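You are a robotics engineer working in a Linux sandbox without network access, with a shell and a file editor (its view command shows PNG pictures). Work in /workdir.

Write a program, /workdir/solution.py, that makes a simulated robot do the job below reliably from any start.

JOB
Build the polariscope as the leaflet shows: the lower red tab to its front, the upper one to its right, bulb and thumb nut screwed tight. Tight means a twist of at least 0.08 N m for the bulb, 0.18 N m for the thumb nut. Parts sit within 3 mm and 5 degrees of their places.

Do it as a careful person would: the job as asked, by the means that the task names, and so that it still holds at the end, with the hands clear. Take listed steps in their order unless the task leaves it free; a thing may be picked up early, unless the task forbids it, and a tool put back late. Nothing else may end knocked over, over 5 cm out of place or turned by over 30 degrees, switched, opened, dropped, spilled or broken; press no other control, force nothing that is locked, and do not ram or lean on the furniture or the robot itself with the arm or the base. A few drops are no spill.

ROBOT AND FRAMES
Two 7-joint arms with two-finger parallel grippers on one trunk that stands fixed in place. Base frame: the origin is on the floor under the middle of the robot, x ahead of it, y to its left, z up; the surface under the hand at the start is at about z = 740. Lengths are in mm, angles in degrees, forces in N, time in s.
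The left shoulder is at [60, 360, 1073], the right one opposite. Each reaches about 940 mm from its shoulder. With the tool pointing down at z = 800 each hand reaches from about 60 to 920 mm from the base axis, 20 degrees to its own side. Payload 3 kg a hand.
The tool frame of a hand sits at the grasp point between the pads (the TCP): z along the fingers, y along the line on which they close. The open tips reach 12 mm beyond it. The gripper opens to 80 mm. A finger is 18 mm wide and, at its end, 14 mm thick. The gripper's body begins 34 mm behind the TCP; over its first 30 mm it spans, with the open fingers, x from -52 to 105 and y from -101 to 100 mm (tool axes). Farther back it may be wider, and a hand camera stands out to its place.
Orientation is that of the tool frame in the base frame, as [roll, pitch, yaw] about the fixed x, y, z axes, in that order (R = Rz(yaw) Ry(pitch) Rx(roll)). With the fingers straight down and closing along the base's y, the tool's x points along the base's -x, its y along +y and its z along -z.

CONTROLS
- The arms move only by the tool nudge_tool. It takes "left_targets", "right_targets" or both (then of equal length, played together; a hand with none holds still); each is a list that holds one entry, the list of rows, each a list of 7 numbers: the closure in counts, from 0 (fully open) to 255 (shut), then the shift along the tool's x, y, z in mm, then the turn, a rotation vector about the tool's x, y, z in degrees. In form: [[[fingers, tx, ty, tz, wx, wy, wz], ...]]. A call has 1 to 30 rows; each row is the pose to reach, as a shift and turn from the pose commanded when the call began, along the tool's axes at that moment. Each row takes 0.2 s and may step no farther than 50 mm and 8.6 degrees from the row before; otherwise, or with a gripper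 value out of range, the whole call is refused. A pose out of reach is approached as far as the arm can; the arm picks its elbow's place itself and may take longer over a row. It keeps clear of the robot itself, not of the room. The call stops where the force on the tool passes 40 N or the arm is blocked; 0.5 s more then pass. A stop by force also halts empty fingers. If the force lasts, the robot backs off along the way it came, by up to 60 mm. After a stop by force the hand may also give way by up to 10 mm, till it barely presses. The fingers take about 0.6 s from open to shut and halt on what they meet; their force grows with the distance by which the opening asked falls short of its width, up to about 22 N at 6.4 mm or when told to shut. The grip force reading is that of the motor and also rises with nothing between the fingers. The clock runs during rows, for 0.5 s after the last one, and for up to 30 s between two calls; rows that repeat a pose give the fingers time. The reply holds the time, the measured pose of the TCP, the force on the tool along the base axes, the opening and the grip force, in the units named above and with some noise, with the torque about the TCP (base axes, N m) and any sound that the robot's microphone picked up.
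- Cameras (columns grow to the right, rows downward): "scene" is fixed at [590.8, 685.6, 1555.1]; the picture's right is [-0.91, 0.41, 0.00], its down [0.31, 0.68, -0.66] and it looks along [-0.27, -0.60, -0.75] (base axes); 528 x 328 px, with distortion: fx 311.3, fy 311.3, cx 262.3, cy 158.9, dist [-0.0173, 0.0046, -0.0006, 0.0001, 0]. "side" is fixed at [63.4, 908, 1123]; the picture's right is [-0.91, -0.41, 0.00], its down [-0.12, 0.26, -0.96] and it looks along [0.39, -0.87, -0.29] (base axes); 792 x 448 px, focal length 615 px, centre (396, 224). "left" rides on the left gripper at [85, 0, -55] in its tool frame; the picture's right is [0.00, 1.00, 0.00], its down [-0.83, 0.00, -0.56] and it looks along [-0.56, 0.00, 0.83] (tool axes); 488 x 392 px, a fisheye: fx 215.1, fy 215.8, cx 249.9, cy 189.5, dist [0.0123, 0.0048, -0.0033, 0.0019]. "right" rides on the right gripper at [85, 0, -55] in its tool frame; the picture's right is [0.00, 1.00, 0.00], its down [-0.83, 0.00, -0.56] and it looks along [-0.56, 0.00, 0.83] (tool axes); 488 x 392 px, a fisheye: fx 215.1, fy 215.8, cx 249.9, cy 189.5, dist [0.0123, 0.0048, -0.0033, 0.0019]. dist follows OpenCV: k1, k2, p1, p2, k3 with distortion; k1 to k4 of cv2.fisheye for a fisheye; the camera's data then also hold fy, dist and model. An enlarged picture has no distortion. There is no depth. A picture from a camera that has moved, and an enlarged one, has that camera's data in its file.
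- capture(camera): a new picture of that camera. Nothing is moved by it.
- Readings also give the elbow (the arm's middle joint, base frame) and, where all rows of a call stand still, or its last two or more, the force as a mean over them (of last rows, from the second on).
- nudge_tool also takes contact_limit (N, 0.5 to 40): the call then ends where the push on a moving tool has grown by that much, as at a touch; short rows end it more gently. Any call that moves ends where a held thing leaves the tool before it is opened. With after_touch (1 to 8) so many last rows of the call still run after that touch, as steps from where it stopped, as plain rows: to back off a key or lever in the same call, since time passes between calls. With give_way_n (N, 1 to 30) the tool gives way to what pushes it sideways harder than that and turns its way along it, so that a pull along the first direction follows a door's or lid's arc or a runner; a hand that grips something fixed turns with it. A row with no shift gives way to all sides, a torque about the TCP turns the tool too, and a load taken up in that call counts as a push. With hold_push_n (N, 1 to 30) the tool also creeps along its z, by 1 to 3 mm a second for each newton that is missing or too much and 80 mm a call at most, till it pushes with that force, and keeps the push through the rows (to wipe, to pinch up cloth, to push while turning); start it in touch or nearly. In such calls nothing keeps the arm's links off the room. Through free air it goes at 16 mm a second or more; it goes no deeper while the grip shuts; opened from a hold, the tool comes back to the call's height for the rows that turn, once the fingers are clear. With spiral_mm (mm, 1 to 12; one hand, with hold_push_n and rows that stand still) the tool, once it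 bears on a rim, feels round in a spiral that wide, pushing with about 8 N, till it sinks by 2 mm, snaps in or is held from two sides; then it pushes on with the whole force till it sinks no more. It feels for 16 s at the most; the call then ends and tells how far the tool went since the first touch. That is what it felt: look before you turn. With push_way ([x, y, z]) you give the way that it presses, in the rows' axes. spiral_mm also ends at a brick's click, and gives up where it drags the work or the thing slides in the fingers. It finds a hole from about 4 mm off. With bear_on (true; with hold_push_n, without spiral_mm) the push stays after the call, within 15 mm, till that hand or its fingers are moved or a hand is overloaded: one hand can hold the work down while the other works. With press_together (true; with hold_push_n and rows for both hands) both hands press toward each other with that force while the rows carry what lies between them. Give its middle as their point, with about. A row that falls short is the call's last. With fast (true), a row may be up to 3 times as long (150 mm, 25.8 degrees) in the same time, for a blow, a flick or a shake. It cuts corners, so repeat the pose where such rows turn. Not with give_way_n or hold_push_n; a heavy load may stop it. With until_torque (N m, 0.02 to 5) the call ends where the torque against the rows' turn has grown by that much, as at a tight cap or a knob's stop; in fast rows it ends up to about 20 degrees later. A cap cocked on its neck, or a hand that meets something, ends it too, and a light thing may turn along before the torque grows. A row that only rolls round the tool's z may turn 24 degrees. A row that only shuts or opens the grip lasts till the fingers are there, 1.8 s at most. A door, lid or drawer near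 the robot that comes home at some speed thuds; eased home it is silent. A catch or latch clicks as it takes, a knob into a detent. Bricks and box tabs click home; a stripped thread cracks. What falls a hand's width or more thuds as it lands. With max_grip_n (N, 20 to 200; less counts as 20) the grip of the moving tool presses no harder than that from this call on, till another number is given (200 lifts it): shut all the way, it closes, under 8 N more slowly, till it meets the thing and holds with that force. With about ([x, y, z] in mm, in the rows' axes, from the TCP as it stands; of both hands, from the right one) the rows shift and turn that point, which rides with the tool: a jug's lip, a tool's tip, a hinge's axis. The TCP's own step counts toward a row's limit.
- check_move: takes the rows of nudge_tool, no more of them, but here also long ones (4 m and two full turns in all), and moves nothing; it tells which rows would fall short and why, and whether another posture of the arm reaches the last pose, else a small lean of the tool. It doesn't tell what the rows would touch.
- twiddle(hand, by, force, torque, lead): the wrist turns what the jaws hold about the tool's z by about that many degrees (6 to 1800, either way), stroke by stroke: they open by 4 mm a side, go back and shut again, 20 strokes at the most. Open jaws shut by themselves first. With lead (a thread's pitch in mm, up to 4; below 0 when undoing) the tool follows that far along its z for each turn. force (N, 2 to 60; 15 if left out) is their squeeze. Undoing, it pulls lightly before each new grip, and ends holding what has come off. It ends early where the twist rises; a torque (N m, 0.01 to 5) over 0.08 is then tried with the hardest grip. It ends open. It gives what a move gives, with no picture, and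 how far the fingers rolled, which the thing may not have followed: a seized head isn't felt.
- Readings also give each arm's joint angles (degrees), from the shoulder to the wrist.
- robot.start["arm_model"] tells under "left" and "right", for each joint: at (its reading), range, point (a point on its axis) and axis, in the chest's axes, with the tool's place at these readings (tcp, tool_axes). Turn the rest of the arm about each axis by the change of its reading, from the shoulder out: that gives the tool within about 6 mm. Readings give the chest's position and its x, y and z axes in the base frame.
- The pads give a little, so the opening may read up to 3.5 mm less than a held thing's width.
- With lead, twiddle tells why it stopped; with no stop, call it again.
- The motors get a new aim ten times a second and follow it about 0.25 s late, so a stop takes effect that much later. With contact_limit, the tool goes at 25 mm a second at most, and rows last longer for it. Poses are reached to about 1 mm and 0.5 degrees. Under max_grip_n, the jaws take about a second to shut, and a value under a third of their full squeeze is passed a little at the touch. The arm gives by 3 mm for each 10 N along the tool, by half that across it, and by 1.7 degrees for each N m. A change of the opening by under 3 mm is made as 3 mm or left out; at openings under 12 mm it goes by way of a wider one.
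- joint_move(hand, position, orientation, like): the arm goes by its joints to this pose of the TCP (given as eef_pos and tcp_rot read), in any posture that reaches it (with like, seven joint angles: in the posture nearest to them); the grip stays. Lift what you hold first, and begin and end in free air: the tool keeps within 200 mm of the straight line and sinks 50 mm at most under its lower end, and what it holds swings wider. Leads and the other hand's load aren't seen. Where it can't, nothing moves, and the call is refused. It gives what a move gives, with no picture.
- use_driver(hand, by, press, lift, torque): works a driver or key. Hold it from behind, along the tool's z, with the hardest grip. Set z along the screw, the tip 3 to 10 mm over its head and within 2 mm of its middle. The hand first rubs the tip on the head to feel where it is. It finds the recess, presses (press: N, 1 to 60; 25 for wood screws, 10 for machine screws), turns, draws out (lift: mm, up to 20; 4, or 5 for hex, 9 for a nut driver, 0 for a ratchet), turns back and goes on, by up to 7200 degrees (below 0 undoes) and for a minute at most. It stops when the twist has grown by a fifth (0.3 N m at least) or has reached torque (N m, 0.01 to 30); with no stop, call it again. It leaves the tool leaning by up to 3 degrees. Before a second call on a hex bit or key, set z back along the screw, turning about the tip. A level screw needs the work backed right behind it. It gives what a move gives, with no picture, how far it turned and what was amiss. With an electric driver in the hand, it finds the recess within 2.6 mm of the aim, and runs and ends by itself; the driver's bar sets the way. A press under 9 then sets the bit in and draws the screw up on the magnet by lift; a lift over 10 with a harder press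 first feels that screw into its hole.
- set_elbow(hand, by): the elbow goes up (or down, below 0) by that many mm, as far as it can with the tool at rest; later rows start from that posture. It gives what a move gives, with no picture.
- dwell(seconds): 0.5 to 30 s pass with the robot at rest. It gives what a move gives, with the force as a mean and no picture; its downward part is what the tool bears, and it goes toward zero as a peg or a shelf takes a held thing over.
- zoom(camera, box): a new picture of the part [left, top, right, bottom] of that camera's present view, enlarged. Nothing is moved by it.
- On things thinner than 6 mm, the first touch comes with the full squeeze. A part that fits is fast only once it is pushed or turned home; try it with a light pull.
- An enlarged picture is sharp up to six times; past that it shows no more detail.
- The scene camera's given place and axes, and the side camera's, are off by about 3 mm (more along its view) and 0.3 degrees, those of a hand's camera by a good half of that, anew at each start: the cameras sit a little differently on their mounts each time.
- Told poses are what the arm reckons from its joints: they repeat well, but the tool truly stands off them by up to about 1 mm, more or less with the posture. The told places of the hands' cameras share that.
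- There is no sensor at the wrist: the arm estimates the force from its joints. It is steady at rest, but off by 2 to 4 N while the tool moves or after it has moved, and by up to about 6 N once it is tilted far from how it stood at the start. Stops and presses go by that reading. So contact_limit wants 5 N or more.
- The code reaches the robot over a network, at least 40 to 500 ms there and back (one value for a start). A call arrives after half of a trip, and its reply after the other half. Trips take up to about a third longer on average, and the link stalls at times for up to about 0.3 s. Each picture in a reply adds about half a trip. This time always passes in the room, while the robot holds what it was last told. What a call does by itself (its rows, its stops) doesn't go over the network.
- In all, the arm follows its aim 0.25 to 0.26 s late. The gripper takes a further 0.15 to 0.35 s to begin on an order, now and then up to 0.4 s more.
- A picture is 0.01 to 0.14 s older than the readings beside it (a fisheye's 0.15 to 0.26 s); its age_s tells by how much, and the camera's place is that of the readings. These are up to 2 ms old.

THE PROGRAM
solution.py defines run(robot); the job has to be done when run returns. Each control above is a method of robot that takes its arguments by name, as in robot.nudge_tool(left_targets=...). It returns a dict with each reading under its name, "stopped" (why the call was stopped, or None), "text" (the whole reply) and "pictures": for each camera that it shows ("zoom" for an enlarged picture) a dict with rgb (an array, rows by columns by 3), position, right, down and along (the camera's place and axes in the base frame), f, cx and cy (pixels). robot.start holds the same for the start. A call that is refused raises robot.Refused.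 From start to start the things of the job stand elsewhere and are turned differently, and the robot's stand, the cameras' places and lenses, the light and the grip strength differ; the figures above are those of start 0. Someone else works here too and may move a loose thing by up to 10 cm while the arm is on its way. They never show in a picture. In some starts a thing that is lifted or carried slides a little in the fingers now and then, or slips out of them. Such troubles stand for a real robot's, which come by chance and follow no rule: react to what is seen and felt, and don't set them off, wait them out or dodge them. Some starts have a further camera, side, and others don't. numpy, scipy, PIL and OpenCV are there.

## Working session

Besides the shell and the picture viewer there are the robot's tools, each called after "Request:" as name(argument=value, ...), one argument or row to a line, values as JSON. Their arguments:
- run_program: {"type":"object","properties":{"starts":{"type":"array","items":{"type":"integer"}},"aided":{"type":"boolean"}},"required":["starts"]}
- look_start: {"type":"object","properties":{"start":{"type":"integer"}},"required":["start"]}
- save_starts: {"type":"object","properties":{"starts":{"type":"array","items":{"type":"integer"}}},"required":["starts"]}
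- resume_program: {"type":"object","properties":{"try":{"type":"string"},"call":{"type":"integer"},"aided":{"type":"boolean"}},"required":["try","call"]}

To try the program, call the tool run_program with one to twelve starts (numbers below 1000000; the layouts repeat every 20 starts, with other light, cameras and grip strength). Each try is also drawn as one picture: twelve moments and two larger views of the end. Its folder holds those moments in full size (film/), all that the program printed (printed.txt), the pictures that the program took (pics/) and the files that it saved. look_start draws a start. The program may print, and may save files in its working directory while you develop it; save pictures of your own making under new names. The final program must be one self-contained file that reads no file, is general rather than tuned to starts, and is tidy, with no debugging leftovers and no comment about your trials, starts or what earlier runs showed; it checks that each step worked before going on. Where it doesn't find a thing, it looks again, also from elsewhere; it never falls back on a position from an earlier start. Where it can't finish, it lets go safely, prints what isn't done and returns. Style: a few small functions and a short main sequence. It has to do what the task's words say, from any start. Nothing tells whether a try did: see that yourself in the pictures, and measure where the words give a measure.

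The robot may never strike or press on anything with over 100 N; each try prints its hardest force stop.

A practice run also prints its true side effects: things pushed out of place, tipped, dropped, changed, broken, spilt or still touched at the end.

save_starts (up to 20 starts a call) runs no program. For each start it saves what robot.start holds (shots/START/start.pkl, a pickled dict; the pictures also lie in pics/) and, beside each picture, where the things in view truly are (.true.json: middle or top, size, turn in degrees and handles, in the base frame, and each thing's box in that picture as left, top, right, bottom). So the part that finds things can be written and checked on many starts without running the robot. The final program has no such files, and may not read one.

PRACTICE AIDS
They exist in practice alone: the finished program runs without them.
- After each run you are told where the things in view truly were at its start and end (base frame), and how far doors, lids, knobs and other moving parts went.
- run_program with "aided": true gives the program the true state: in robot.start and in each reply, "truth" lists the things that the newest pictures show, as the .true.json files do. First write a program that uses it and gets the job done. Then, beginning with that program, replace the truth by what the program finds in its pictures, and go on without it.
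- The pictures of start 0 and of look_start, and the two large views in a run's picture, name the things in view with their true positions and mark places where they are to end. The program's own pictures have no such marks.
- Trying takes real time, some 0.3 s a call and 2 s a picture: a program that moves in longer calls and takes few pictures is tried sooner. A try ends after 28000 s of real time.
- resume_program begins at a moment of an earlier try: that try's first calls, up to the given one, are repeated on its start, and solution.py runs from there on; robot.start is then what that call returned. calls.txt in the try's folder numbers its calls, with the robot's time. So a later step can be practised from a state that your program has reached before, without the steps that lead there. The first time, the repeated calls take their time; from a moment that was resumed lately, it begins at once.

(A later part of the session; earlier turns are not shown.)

View /workdir/runs/042_start119/film.png

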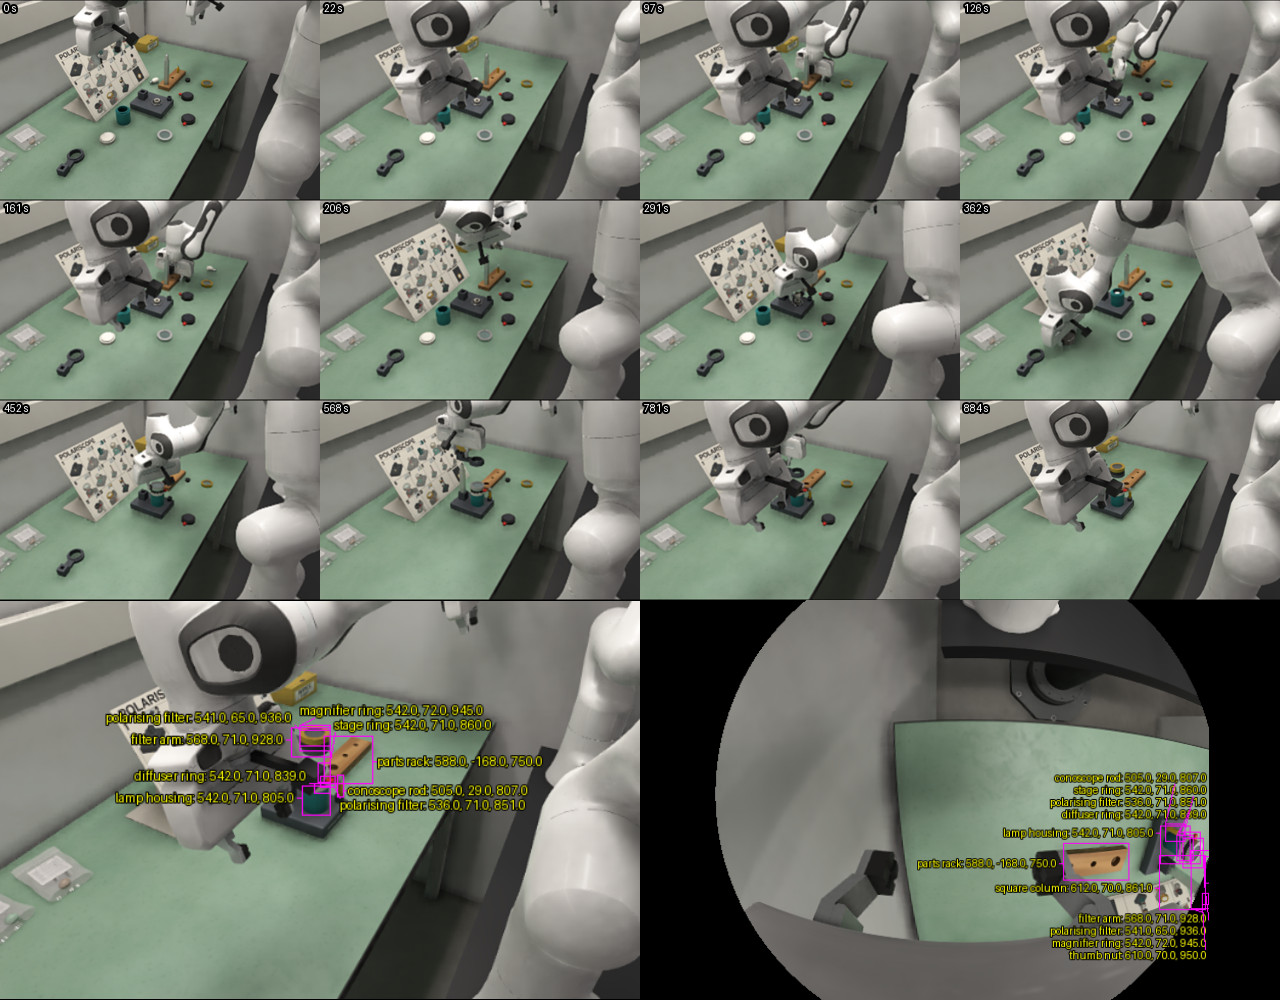

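Request:
run_program(
  starts=[122,123,124,125,126,127,128,129,130,131],
)

```text
start 122: the program ran to its end; ended at 666 s after 287 calls; force stops 0; side effects: none; picture: runs/043_start122/film.png
truly, at the start (base frame, mm): lamp housing middle [653.0, 8.0, 771.0], turned -174.0 degrees; diffuser ring middle [435.0, 276.0, 749.0], turned 65.0 degrees; polarising filter middle [594.0, 299.0, 749.0], turned 65.0 degrees; stage ring middle [613.0, 126.0, 746.0], turned 96.0 degrees; conoscope rod middle [624.0, -289.0, 779.0], turned -87.0 degrees; square column middle [617.0, -164.0, 833.0], turned -87.0 degrees; filter arm middle [620.0, 404.0, 753.0], turned -78.0 degrees; polarising filter middle [363.0, 109.0, 749.0], turned -82.0 degrees; magnifier ring middle [352.0, -27.0, 746.0], turned 84.0 degrees; bulb middle [452.0, -143.0, 753.0], turned -101.0 degrees; thumb nut middle [549.0, -268.0, 748.0], turned -155.0 degrees; parts rack middle [620.0, -229.0, 750.0], turned -87.0 degrees; polariscope base middle [520.0, -30.0, 775.0], turned -90.0 degrees; leaflet middle [811.0, -63.0, 873.0], turned -93.0 degrees
truly, at the end (base frame, mm): lamp housing middle [494.0, -30.0, 805.0], turned -175.0 degrees; diffuser ring middle [494.0, -30.0, 839.0], turned 35.0 degrees; polarising filter middle [494.0, -36.0, 936.0], turned -1.0 degrees; stage ring middle [494.0, -31.0, 861.0], turned 81.0 degrees; conoscope rod middle [458.0, -73.0, 807.0], turned -75.0 degrees; square column middle [564.0, -30.0, 861.0], turned -90.0 degrees; filter arm middle [521.0, -30.0, 928.0], turned -90.0 degrees; polarising filter middle [487.0, -31.0, 851.0], turned -91.0 degrees; magnifier ring middle [495.0, -30.0, 945.0], turned 69.0 degrees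; bulb middle [495.0, -30.0, 801.0], turned -49.0 degrees; thumb nut middle [563.0, -30.0, 950.0], turned 33.0 degrees; parts rack middle [620.0, -229.0, 750.0], turned -87.0 degrees

start 123: the program ran to its end; ended at 603 s after 216 calls; force stops 0; side effects: none; picture: runs/043_start123/film.png
truly, at the start (base frame, mm): lamp housing middle [712.0, 78.0, 771.0], turned -90.0 degrees; diffuser ring middle [686.0, 216.0, 749.0], turned -24.0 degrees; polarising filter middle [644.0, -10.0, 749.0], turned 173.0 degrees; stage ring middle [443.0, 200.0, 746.0], turned 118.0 degrees; conoscope rod middle [596.0, -425.0, 779.0], turned -74.0 degrees; square column middle [560.0, -305.0, 833.0], turned -74.0 degrees; filter arm middle [342.0, 196.0, 753.0], turned -160.0 degrees; polarising filter middle [539.0, 30.0, 749.0], turned -58.0 degrees; magnifier ring middle [397.0, -419.0, 746.0], turned 168.0 degrees; bulb middle [579.0, -368.0, 772.0], turned -74.0 degrees; thumb nut middle [458.0, -492.0, 748.0], turned -70.0 degrees; parts rack middle [579.0, -368.0, 750.0], turned -74.0 degrees; polariscope base middle [520.0, -130.0, 775.0], turned -90.0 degrees; leaflet middle [799.0, -219.0, 873.0], turned -89.0 degrees
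truly, at the end (base frame, mm): lamp housing middle [494.0, -130.0, 805.0], turned -89.0 degrees; diffuser ring middle [459.0, 0.0, 749.0], turned -11.0 degrees; polarising filter middle [533.0, 59.0, 749.0], turned -85.0 degrees; stage ring middle [443.0, 200.0, 746.0], turned 118.0 degrees; conoscope rod middle [596.0, -425.0, 779.0], turned -74.0 degrees; square column middle [560.0, -305.0, 833.0], turned -74.0 degrees; filter arm middle [342.0, 196.0, 753.0], turned -160.0 degrees; polarising filter middle [455.0, -4.0, 761.0], turned -45.0 degrees; magnifier ring middle [397.0, -419.0, 746.0], turned 168.0 degrees; bulb middle [495.0, -130.0, 801.0], turned -26.0 degrees; thumb nut middle [458.0, -492.0, 748.0], turned -70.0 degrees; parts rack middle [579.0, -368.0, 750.0], turned -74.0 degrees; polariscope base middle [520.0, -130.0, 775.0], turned -90.0 degrees
lower filter: the diffuser is not where it was
lower filter: the lower filter has come down in an unknown way
lower filter: the diffuser is not where it was
lower filter: the lower filter has come down in an unknown way
lower filter: the diffuser is not where it was
lower filter: the lower filter has come down in an unknown way
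lower filter: the diffuser is not where it was
lower filter: the lower filter has come down in an unknown way
lower filter: the diffuser is not where it was
Not done: lower filter, stage, rod, column, filter arm, thumb nut, upper filter, magnifier

start 124: the program ran to its end; ended at 702 s after 276 calls; force stops 0; side effects: none; picture: runs/043_start124/film.png
truly, at the start (base frame, mm): lamp housing middle [476.0, -46.0, 771.0], turned 176.0 degrees; diffuser ring middle [418.0, 226.0, 749.0], turned -155.0 degrees; polarising filter middle [508.0, 70.0, 749.0], turned 87.0 degrees; stage ring middle [610.0, 89.0, 746.0], turned -4.0 degrees; conoscope rod middle [647.0, -331.0, 779.0], turned -73.0 degrees; square column middle [609.0, -212.0, 833.0], turned -73.0 degrees; filter arm middle [629.0, 235.0, 753.0], turned -47.0 degrees; polarising filter middle [479.0, -134.0, 749.0], turned -86.0 degrees; magnifier ring middle [678.0, -474.0, 746.0], turned -129.0 degrees; bulb middle [629.0, -274.0, 772.0], turned -73.0 degrees; thumb nut middle [573.0, -500.0, 748.0], turned -2.0 degrees; polariscope base middle [620.0, -80.0, 775.0], turned -90.0 degrees; parts rack middle [629.0, -274.0, 750.0], turned -73.0 degrees
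truly, at the end (base frame, mm): lamp housing middle [596.0, -80.0, 805.0], turned 177.0 degrees; diffuser ring middle [595.0, -80.0, 839.0], turned 176.0 degrees; polarising filter middle [594.0, -87.0, 936.0], turned 0.0 degrees; stage ring middle [595.0, -80.0, 860.0], turned -19.0 degrees; conoscope rod middle [558.0, -123.0, 807.0], turned 15.0 degrees; square column middle [664.0, -80.0, 861.0], turned -90.0 degrees; filter arm middle [621.0, -80.0, 928.0], turned -90.0 degrees; polarising filter middle [589.0, -81.0, 851.0], turned -90.0 degrees; magnifier ring middle [594.0, -81.0, 945.0], turned -84.0 degrees; bulb middle [595.0, -80.0, 801.0], turned -11.0 degrees; thumb nut middle [663.0, -80.0, 950.0], turned -148.0 degrees; parts rack middle [628.0, -274.0, 750.0], turned -73.0 degrees

start 125: the program ran to its end; ended at 874 s after 306 calls; force stops 0; side effects: none; picture: runs/043_start125/film.png
truly, at the start (base frame, mm): lamp housing middle [713.0, 253.0, 771.0], turned 137.0 degrees; diffuser ring middle [485.0, 263.0, 749.0], turned 115.0 degrees; polarising filter middle [540.0, 146.0, 749.0], turned 166.0 degrees; stage ring middle [405.0, 46.0, 746.0], turned -72.0 degrees; conoscope rod middle [615.0, -324.0, 779.0], turned -82.0 degrees; square column middle [597.0, -201.0, 833.0], turned -82.0 degrees; filter arm middle [625.0, 428.0, 753.0], turned 119.0 degrees; polarising filter middle [367.0, -137.0, 749.0], turned -114.0 degrees; magnifier ring middle [425.0, -389.0, 746.0], turned -61.0 degrees; bulb middle [637.0, -126.0, 753.0], turned 25.0 degrees; thumb nut middle [422.0, -294.0, 748.0], turned 14.0 degrees; parts rack middle [606.0, -265.0, 750.0], turned -82.0 degrees; polariscope base middle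 [570.0, -30.0, 775.0], turned -90.0 degrees; leaflet middle [844.0, -113.0, 873.0], turned -91.0 degrees
truly, at the end (base frame, mm): lamp housing middle [544.0, -30.0, 805.0], turned 151.0 degrees; diffuser ring middle [544.0, -30.0, 839.0], turned 84.0 degrees; polarising filter middle [544.0, -36.0, 936.0], turned -1.0 degrees; stage ring middle [545.0, -30.0, 861.0], turned -72.0 degrees; conoscope rod middle [507.0, -73.0, 807.0], turned 15.0 degrees; square column middle [614.0, -30.0, 861.0], turned -90.0 degrees; filter arm middle [570.0, -29.0, 929.0], turned -90.0 degrees; polarising filter middle [538.0, -29.0, 852.0], turned -90.0 degrees; magnifier ring middle [544.0, -29.0, 946.0], turned -31.0 degrees; bulb middle [544.0, -30.0, 801.0], turned -68.0 degrees; thumb nut middle [612.0, -30.0, 950.0], turned -160.0 degrees; parts rack middle [606.0, -265.0, 750.0], turned -82.0 degrees

start 126: the program ran to its end; ended at 677 s after 282 calls; force stops 0; side effects: none; picture: runs/043_start126/film.png
truly, at the start (base frame, mm): lamp housing middle [660.0, 167.0, 771.0], turned -17.0 degrees; diffuser ring middle [669.0, 258.0, 749.0], turned -161.0 degrees; polarising filter middle [508.0, 163.0, 749.0], turned -108.0 degrees; stage ring middle [550.0, 306.0, 746.0], turned -87.0 degrees; conoscope rod middle [601.0, -224.0, 779.0], turned -103.0 degrees; square column middle [629.0, -102.0, 833.0], turned -103.0 degrees; filter arm middle [702.0, 360.0, 753.0], turned 74.0 degrees; polarising filter middle [417.0, -39.0, 749.0], turned -141.0 degrees; magnifier ring middle [734.0, -253.0, 746.0], turned -28.0 degrees; bulb middle [614.0, -166.0, 772.0], turned -103.0 degrees; thumb nut middle [483.0, -360.0, 748.0],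 turned 137.0 degrees; parts rack middle [614.0, -166.0, 750.0], turned -103.0 degrees; polariscope base middle [620.0, 20.0, 775.0], turned -90.0 degrees; leaflet middle [856.0, 67.0, 873.0], turned -90.0 degrees
truly, at the end (base frame, mm): lamp housing middle [594.0, 19.0, 805.0], turned -32.0 degrees; diffuser ring middle [594.0, 19.0, 839.0], turned -176.0 degrees; polarising filter middle [594.0, 13.0, 936.0], turned -2.0 degrees; stage ring middle [595.0, 19.0, 860.0], turned -116.0 degrees; conoscope rod middle [558.0, -24.0, 807.0], turned -60.0 degrees; square column middle [664.0, 20.0, 861.0], turned -90.0 degrees; filter arm middle [621.0, 19.0, 928.0], turned -90.0 degrees; polarising filter middle [588.0, 19.0, 851.0], turned -90.0 degrees; magnifier ring middle [594.0, 20.0, 945.0], turned -13.0 degrees; bulb middle [595.0, 20.0, 801.0], turned 6.0 degrees; thumb nut middle [663.0, 20.0, 950.0], turned -22.0 degrees

start 127: the program ran to its end; ended at 606 s after 264 calls; force stops 0; side effects: none; picture: runs/043_start127/film.png
truly, at the start (base frame, mm): lamp housing middle [439.0, -50.0, 771.0], turned -48.0 degrees; diffuser ring middle [679.0, 177.0, 749.0], turned 159.0 degrees; polarising filter middle [447.0, 180.0, 749.0], turned -164.0 degrees; stage ring middle [438.0, 356.0, 746.0], turned -101.0 degrees; conoscope rod middle [698.0, -267.0, 779.0], turned -79.0 degrees; square column middle [675.0, -144.0, 833.0], turned -79.0 degrees; filter arm middle [659.0, 454.0, 753.0], turned 58.0 degrees; polarising filter middle [516.0, -191.0, 749.0], turned 142.0 degrees; magnifier ring middle [675.0, -401.0, 746.0], turned 43.0 degrees; bulb middle [687.0, -208.0, 772.0], turned -79.0 degrees; thumb nut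 middle [512.0, -354.0, 748.0], turned 1.0 degrees; parts rack middle [687.0, -208.0, 750.0], turned -79.0 degrees; polariscope base middle [620.0, 20.0, 775.0], turned -90.0 degrees; leaflet middle [879.0, 6.0, 873.0], turned -84.0 degrees
truly, at the end (base frame, mm): lamp housing middle [595.0, 19.0, 805.0], turned -93.0 degrees; diffuser ring middle [595.0, 19.0, 839.0], turned 144.0 degrees; polarising filter middle [589.0, 19.0, 851.0], turned -89.0 degrees; stage ring middle [595.0, 18.0, 860.0], turned -131.0 degrees; conoscope rod middle [559.0, -23.0, 807.0], turned 15.0 degrees; square column middle [664.0, 20.0, 861.0], turned -90.0 degrees; filter arm middle [621.0, 20.0, 928.0], turned -90.0 degrees; polarising filter middle [594.0, 14.0, 936.0], turned 0.0 degrees; magnifier ring middle [594.0, 21.0, 945.0], turned 74.0 degrees; bulb middle [595.0, 20.0, 801.0], turned -148.0 degrees; thumb nut middle [663.0, 20.0, 950.0], turned -155.0 degrees

start 128: the program ran to its end; ended at 659 s after 294 calls; force stops 0; side effects: none; picture: runs/043_start128/film.png
truly, at the start (base frame, mm): lamp housing middle [614.0, 248.0, 771.0], turned -109.0 degrees; diffuser ring middle [371.0, 107.0, 749.0], turned 4.0 degrees; polarising filter middle [518.0, 201.0, 749.0], turned 9.0 degrees; stage ring middle [641.0, 139.0, 746.0], turned 91.0 degrees; conoscope rod middle [600.0, -275.0, 779.0], turned -90.0 degrees; square column middle [600.0, -150.0, 833.0], turned -90.0 degrees; filter arm middle [404.0, 313.0, 753.0], turned -104.0 degrees; polarising filter middle [607.0, -392.0, 749.0], turned 162.0 degrees; magnifier ring middle [405.0, -360.0, 746.0], turned 151.0 degrees; bulb middle [519.0, -123.0, 753.0], turned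 -137.0 degrees; thumb nut middle [485.0, -240.0, 748.0], turned 78.0 degrees; parts rack middle [600.0, -215.0, 750.0], turned -90.0 degrees; polariscope base middle [570.0, 20.0, 775.0], turned -90.0 degrees; leaflet middle [817.0, 8.0, 873.0], turned -83.0 degrees
truly, at the end (base frame, mm): lamp housing middle [545.0, 19.0, 805.0], turned -93.0 degrees; diffuser ring middle [545.0, 20.0, 839.0], turned 20.0 degrees; polarising filter middle [539.0, 20.0, 851.0], turned -90.0 degrees; stage ring middle [545.0, 19.0, 861.0], turned 31.0 degrees; conoscope rod middle [508.0, -24.0, 807.0], turned -74.0 degrees; square column middle [614.0, 20.0, 861.0], turned -90.0 degrees; filter arm middle [571.0, 20.0, 928.0], turned -90.0 degrees; polarising filter middle [544.0, 13.0, 936.0], turned 0.0 degrees; magnifier ring middle [544.0, 20.0, 945.0], turned -163.0 degrees; bulb middle [545.0, 19.0, 801.0], turned 1.0 degrees; thumb nut middle [613.0, 20.0, 950.0], turned -96.0 degrees; parts rack middle [600.0, -215.0, 750.0], turned -90.0 degrees

start 129: the program ran to its end; ended at 636 s after 258 calls; force stops 0; side effects: none; picture: runs/043_start129/film.png
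truly, at the start (base frame, mm): lamp housing middle [648.0, 296.0, 771.0], turned 130.0 degrees; diffuser ring middle [385.0, 283.0, 749.0], turned 68.0 degrees; polarising filter middle [379.0, 42.0, 749.0], turned -59.0 degrees; stage ring middle [506.0, 100.0, 746.0], turned 32.0 degrees; conoscope rod middle [530.0, -271.0, 779.0], turned -66.0 degrees; square column middle [479.0, -157.0, 833.0], turned -66.0 degrees; filter arm middle [527.0, 308.0, 753.0], turned 164.0 degrees; polarising filter middle [346.0, -59.0, 749.0], turned 175.0 degrees; magnifier ring middle [630.0, -318.0, 746.0], turned -39.0 degrees; bulb middle [505.0, -216.0, 772.0], turned -66.0 degrees; thumb nut middle [433.0, -440.0, 748.0], turned 176.0 degrees; parts rack middle [505.0, -216.0, 750.0], turned -66.0 degrees; leaflet middle [748.0, -28.0, 873.0], turned -88.0 degrees; polariscope base middle [520.0, -30.0, 775.0], turned -90.0 degrees; sample bag middle [842.0, 365.0, 750.0], turned -96.0 degrees
truly, at the end (base frame, mm): lamp housing middle [495.0, -30.0, 805.0], turned 84.0 degrees; diffuser ring middle [495.0, -30.0, 839.0], turned 38.0 degrees; polarising filter middle [489.0, -30.0, 851.0], turned -90.0 degrees; stage ring middle [495.0, -30.0, 860.0], turned 52.0 degrees; conoscope rod middle [458.0, -73.0, 807.0], turned 15.0 degrees; square column middle [564.0, -30.0, 861.0], turned -90.0 degrees; filter arm middle [521.0, -30.0, 928.0], turned -90.0 degrees; polarising filter middle [494.0, -36.0, 936.0], turned -2.0 degrees; magnifier ring middle [494.0, -30.0, 945.0], turned -23.0 degrees; bulb middle [495.0, -30.0, 801.0], turned -11.0 degrees; thumb nut middle [563.0, -30.0, 950.0], turned 32.0 degrees; parts rack middle [505.0, -216.0, 750.0], turned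 -66.0 degrees

start 130: the program ran to its end; ended at 768 s after 312 calls; force stops 0; side effects: none; picture: runs/043_start130/film.png
truly, at the start (base frame, mm): lamp housing middle [549.0, 49.0, 771.0], turned 33.0 degrees; diffuser ring middle [477.0, 195.0, 749.0], turned -11.0 degrees; polarising filter middle [350.0, -26.0, 749.0], turned 43.0 degrees; stage ring middle [313.0, 197.0, 746.0], turned 91.0 degrees; conoscope rod middle [549.0, -372.0, 779.0], turned -91.0 degrees; square column middle [552.0, -247.0, 833.0], turned -91.0 degrees; filter arm middle [540.0, 309.0, 753.0], turned 83.0 degrees; polarising filter middle [416.0, -201.0, 749.0], turned 161.0 degrees; magnifier ring middle [353.0, -383.0, 746.0], turned 12.0 degrees; bulb middle [543.0, -191.0, 753.0], turned -94.0 degrees; thumb nut middle [439.0, -398.0, 748.0], turned -34.0 degrees; parts rack middle [550.0, -312.0, 750.0], turned -91.0 degrees; polariscope base middle [520.0, -80.0, 775.0], turned -90.0 degrees
truly, at the end (base frame, mm): lamp housing middle [495.0, -81.0, 805.0], turned 18.0 degrees; diffuser ring middle [495.0, -81.0, 839.0], turned -40.0 degrees; polarising filter middle [494.0, -86.0, 936.0], turned -2.0 degrees; stage ring middle [495.0, -81.0, 861.0], turned 62.0 degrees; conoscope rod middle [458.0, -124.0, 807.0], turned 16.0 degrees; square column middle [564.0, -80.0, 861.0], turned -90.0 degrees; filter arm middle [521.0, -80.0, 928.0], turned -90.0 degrees; polarising filter middle [489.0, -80.0, 852.0], turned -90.0 degrees; magnifier ring middle [495.0, -80.0, 945.0], turned 42.0 degrees; bulb middle [495.0, -80.0, 801.0], turned 81.0 degrees; thumb nut middle [563.0, -80.0, 950.0], turned 166.0 degrees; parts rack middle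 [550.0, -312.0, 750.0], turned -91.0 degrees

start 131: the program ran to its end; ended at 773 s after 297 calls; force stops 0; side effects: none; picture: runs/043_start131/film.png
truly, at the start (base frame, mm): lamp housing middle [507.0, 212.0, 771.0], turned -116.0 degrees; diffuser ring middle [592.0, 95.0, 749.0], turned 68.0 degrees; polarising filter middle [340.0, 94.0, 749.0], turned 8.0 degrees; stage ring middle [398.0, 225.0, 746.0], turned 48.0 degrees; conoscope rod middle [613.0, -346.0, 779.0], turned -84.0 degrees; square column middle [600.0, -222.0, 833.0], turned -84.0 degrees; filter arm middle [646.0, 216.0, 753.0], turned 94.0 degrees; polarising filter middle [503.0, -366.0, 749.0], turned 81.0 degrees; magnifier ring middle [321.0, -205.0, 746.0], turned 135.0 degrees; bulb middle [537.0, -150.0, 753.0], turned -93.0 degrees; thumb nut middle [438.0, -217.0, 748.0], turned 109.0 degrees; parts rack middle [607.0, -286.0, 750.0], turned -84.0 degrees; polariscope base middle [520.0, -30.0, 775.0], turned -90.0 degrees; leaflet middle [788.0, -147.0, 873.0], turned -83.0 degrees; sample bag middle [842.0, 365.0, 750.0], turned -96.0 degrees
truly, at the end (base frame, mm): lamp housing middle [494.0, -31.0, 805.0], turned -101.0 degrees; diffuser ring middle [494.0, -31.0, 839.0], turned 83.0 degrees; polarising filter middle [488.0, -30.0, 851.0], turned -92.0 degrees; stage ring middle [494.0, -31.0, 860.0], turned 17.0 degrees; conoscope rod middle [458.0, -74.0, 807.0], turned 15.0 degrees; square column middle [564.0, -30.0, 861.0], turned -90.0 degrees; filter arm middle [521.0, -30.0, 928.0], turned -90.0 degrees; polarising filter middle [494.0, -37.0, 936.0], turned -2.0 degrees; magnifier ring middle [494.0, -30.0, 945.0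], turned 149.0 degrees; bulb middle [495.0, -30.0, 801.0], turned -48.0 degrees; thumb nut middle [563.0, -30.0, 950.0], turned -63.0 degrees; parts rack middle [607.0, -286.0, 750.0], turned -84.0 degrees
upper filter: it slipped out of the fingers
```

```bash
cd /workdir && md5sum solution.py && ls runs/043_start123 runs/043_start123/pics | head -80 && cat runs/043_start123/printed.txt && wc -l src/*.py
```

```text
9df75f729391b84250432560633686dc  solution.py
runs/043_start123:
calls.txt
film
film.png
pics
printed.txt
solution.py

runs/043_start123/pics:
000_left.json
000_left.png
000_right.json
000_right.png
000_scene.json
000_scene.png
000_side.json
000_side.png
004_zoom.json
004_zoom.png
007_zoom.json
007_zoom.png
010_zoom.json
010_zoom.png
012_zoom.json
012_zoom.png
016_zoom.json
016_zoom.png
019_zoom.json
019_zoom.png
022_zoom.json
022_zoom.png
027_zoom.json
027_zoom.png
035_zoom.json
035_zoom.png
036_zoom.json
036_zoom.png
072_zoom.json
072_zoom.png
076_zoom.json
076_zoom.png
084_zoom.json
084_zoom.png
085_zoom.json
085_zoom.png
094_zoom.json
094_zoom.png
097_zoom.json
097_zoom.png
104_zoom.json
104_zoom.png
105_zoom.json
105_zoom.png
114_zoom.json
114_zoom.png
118_zoom.json
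118_zoom.png
125_zoom.json
125_zoom.png
126_zoom.json
126_zoom.png
136_zoom.json
136_zoom.png
147_zoom.json
147_zoom.png
149_zoom.json
149_zoom.png
152_zoom.json
152_zoom.png
154_zoom.json
154_zoom.png
157_zoom.json
157_zoom.png
163_zoom.json
163_zoom.png
175_zoom.json
175_zoom.png
177_zoom.json
177_zoom.png
181_zoom.json
lower filter: the diffuser is not where it was
lower filter: the lower filter has come down in an unknown way
lower filter: the diffuser is not where it was
lower filter: the lower filter has come down in an unknown way
lower filter: the diffuser is not where it was
lower filter: the lower filter has come down in an unknown way
lower filter: the diffuser is not where it was
lower filter: the lower filter has come down in an unknown way
lower filter: the diffuser is not where it was
Not done: lower filter, stage, rod, column, filter arm, thumb nut, upper filter, magnifier
   86 src/a_geom.py
  231 src/b_shapes.py
  214 src/c_vision.py
  186 src/d_hand.py
  237 src/e_bench.py
  596 src/f_job.py
 1550 total
```

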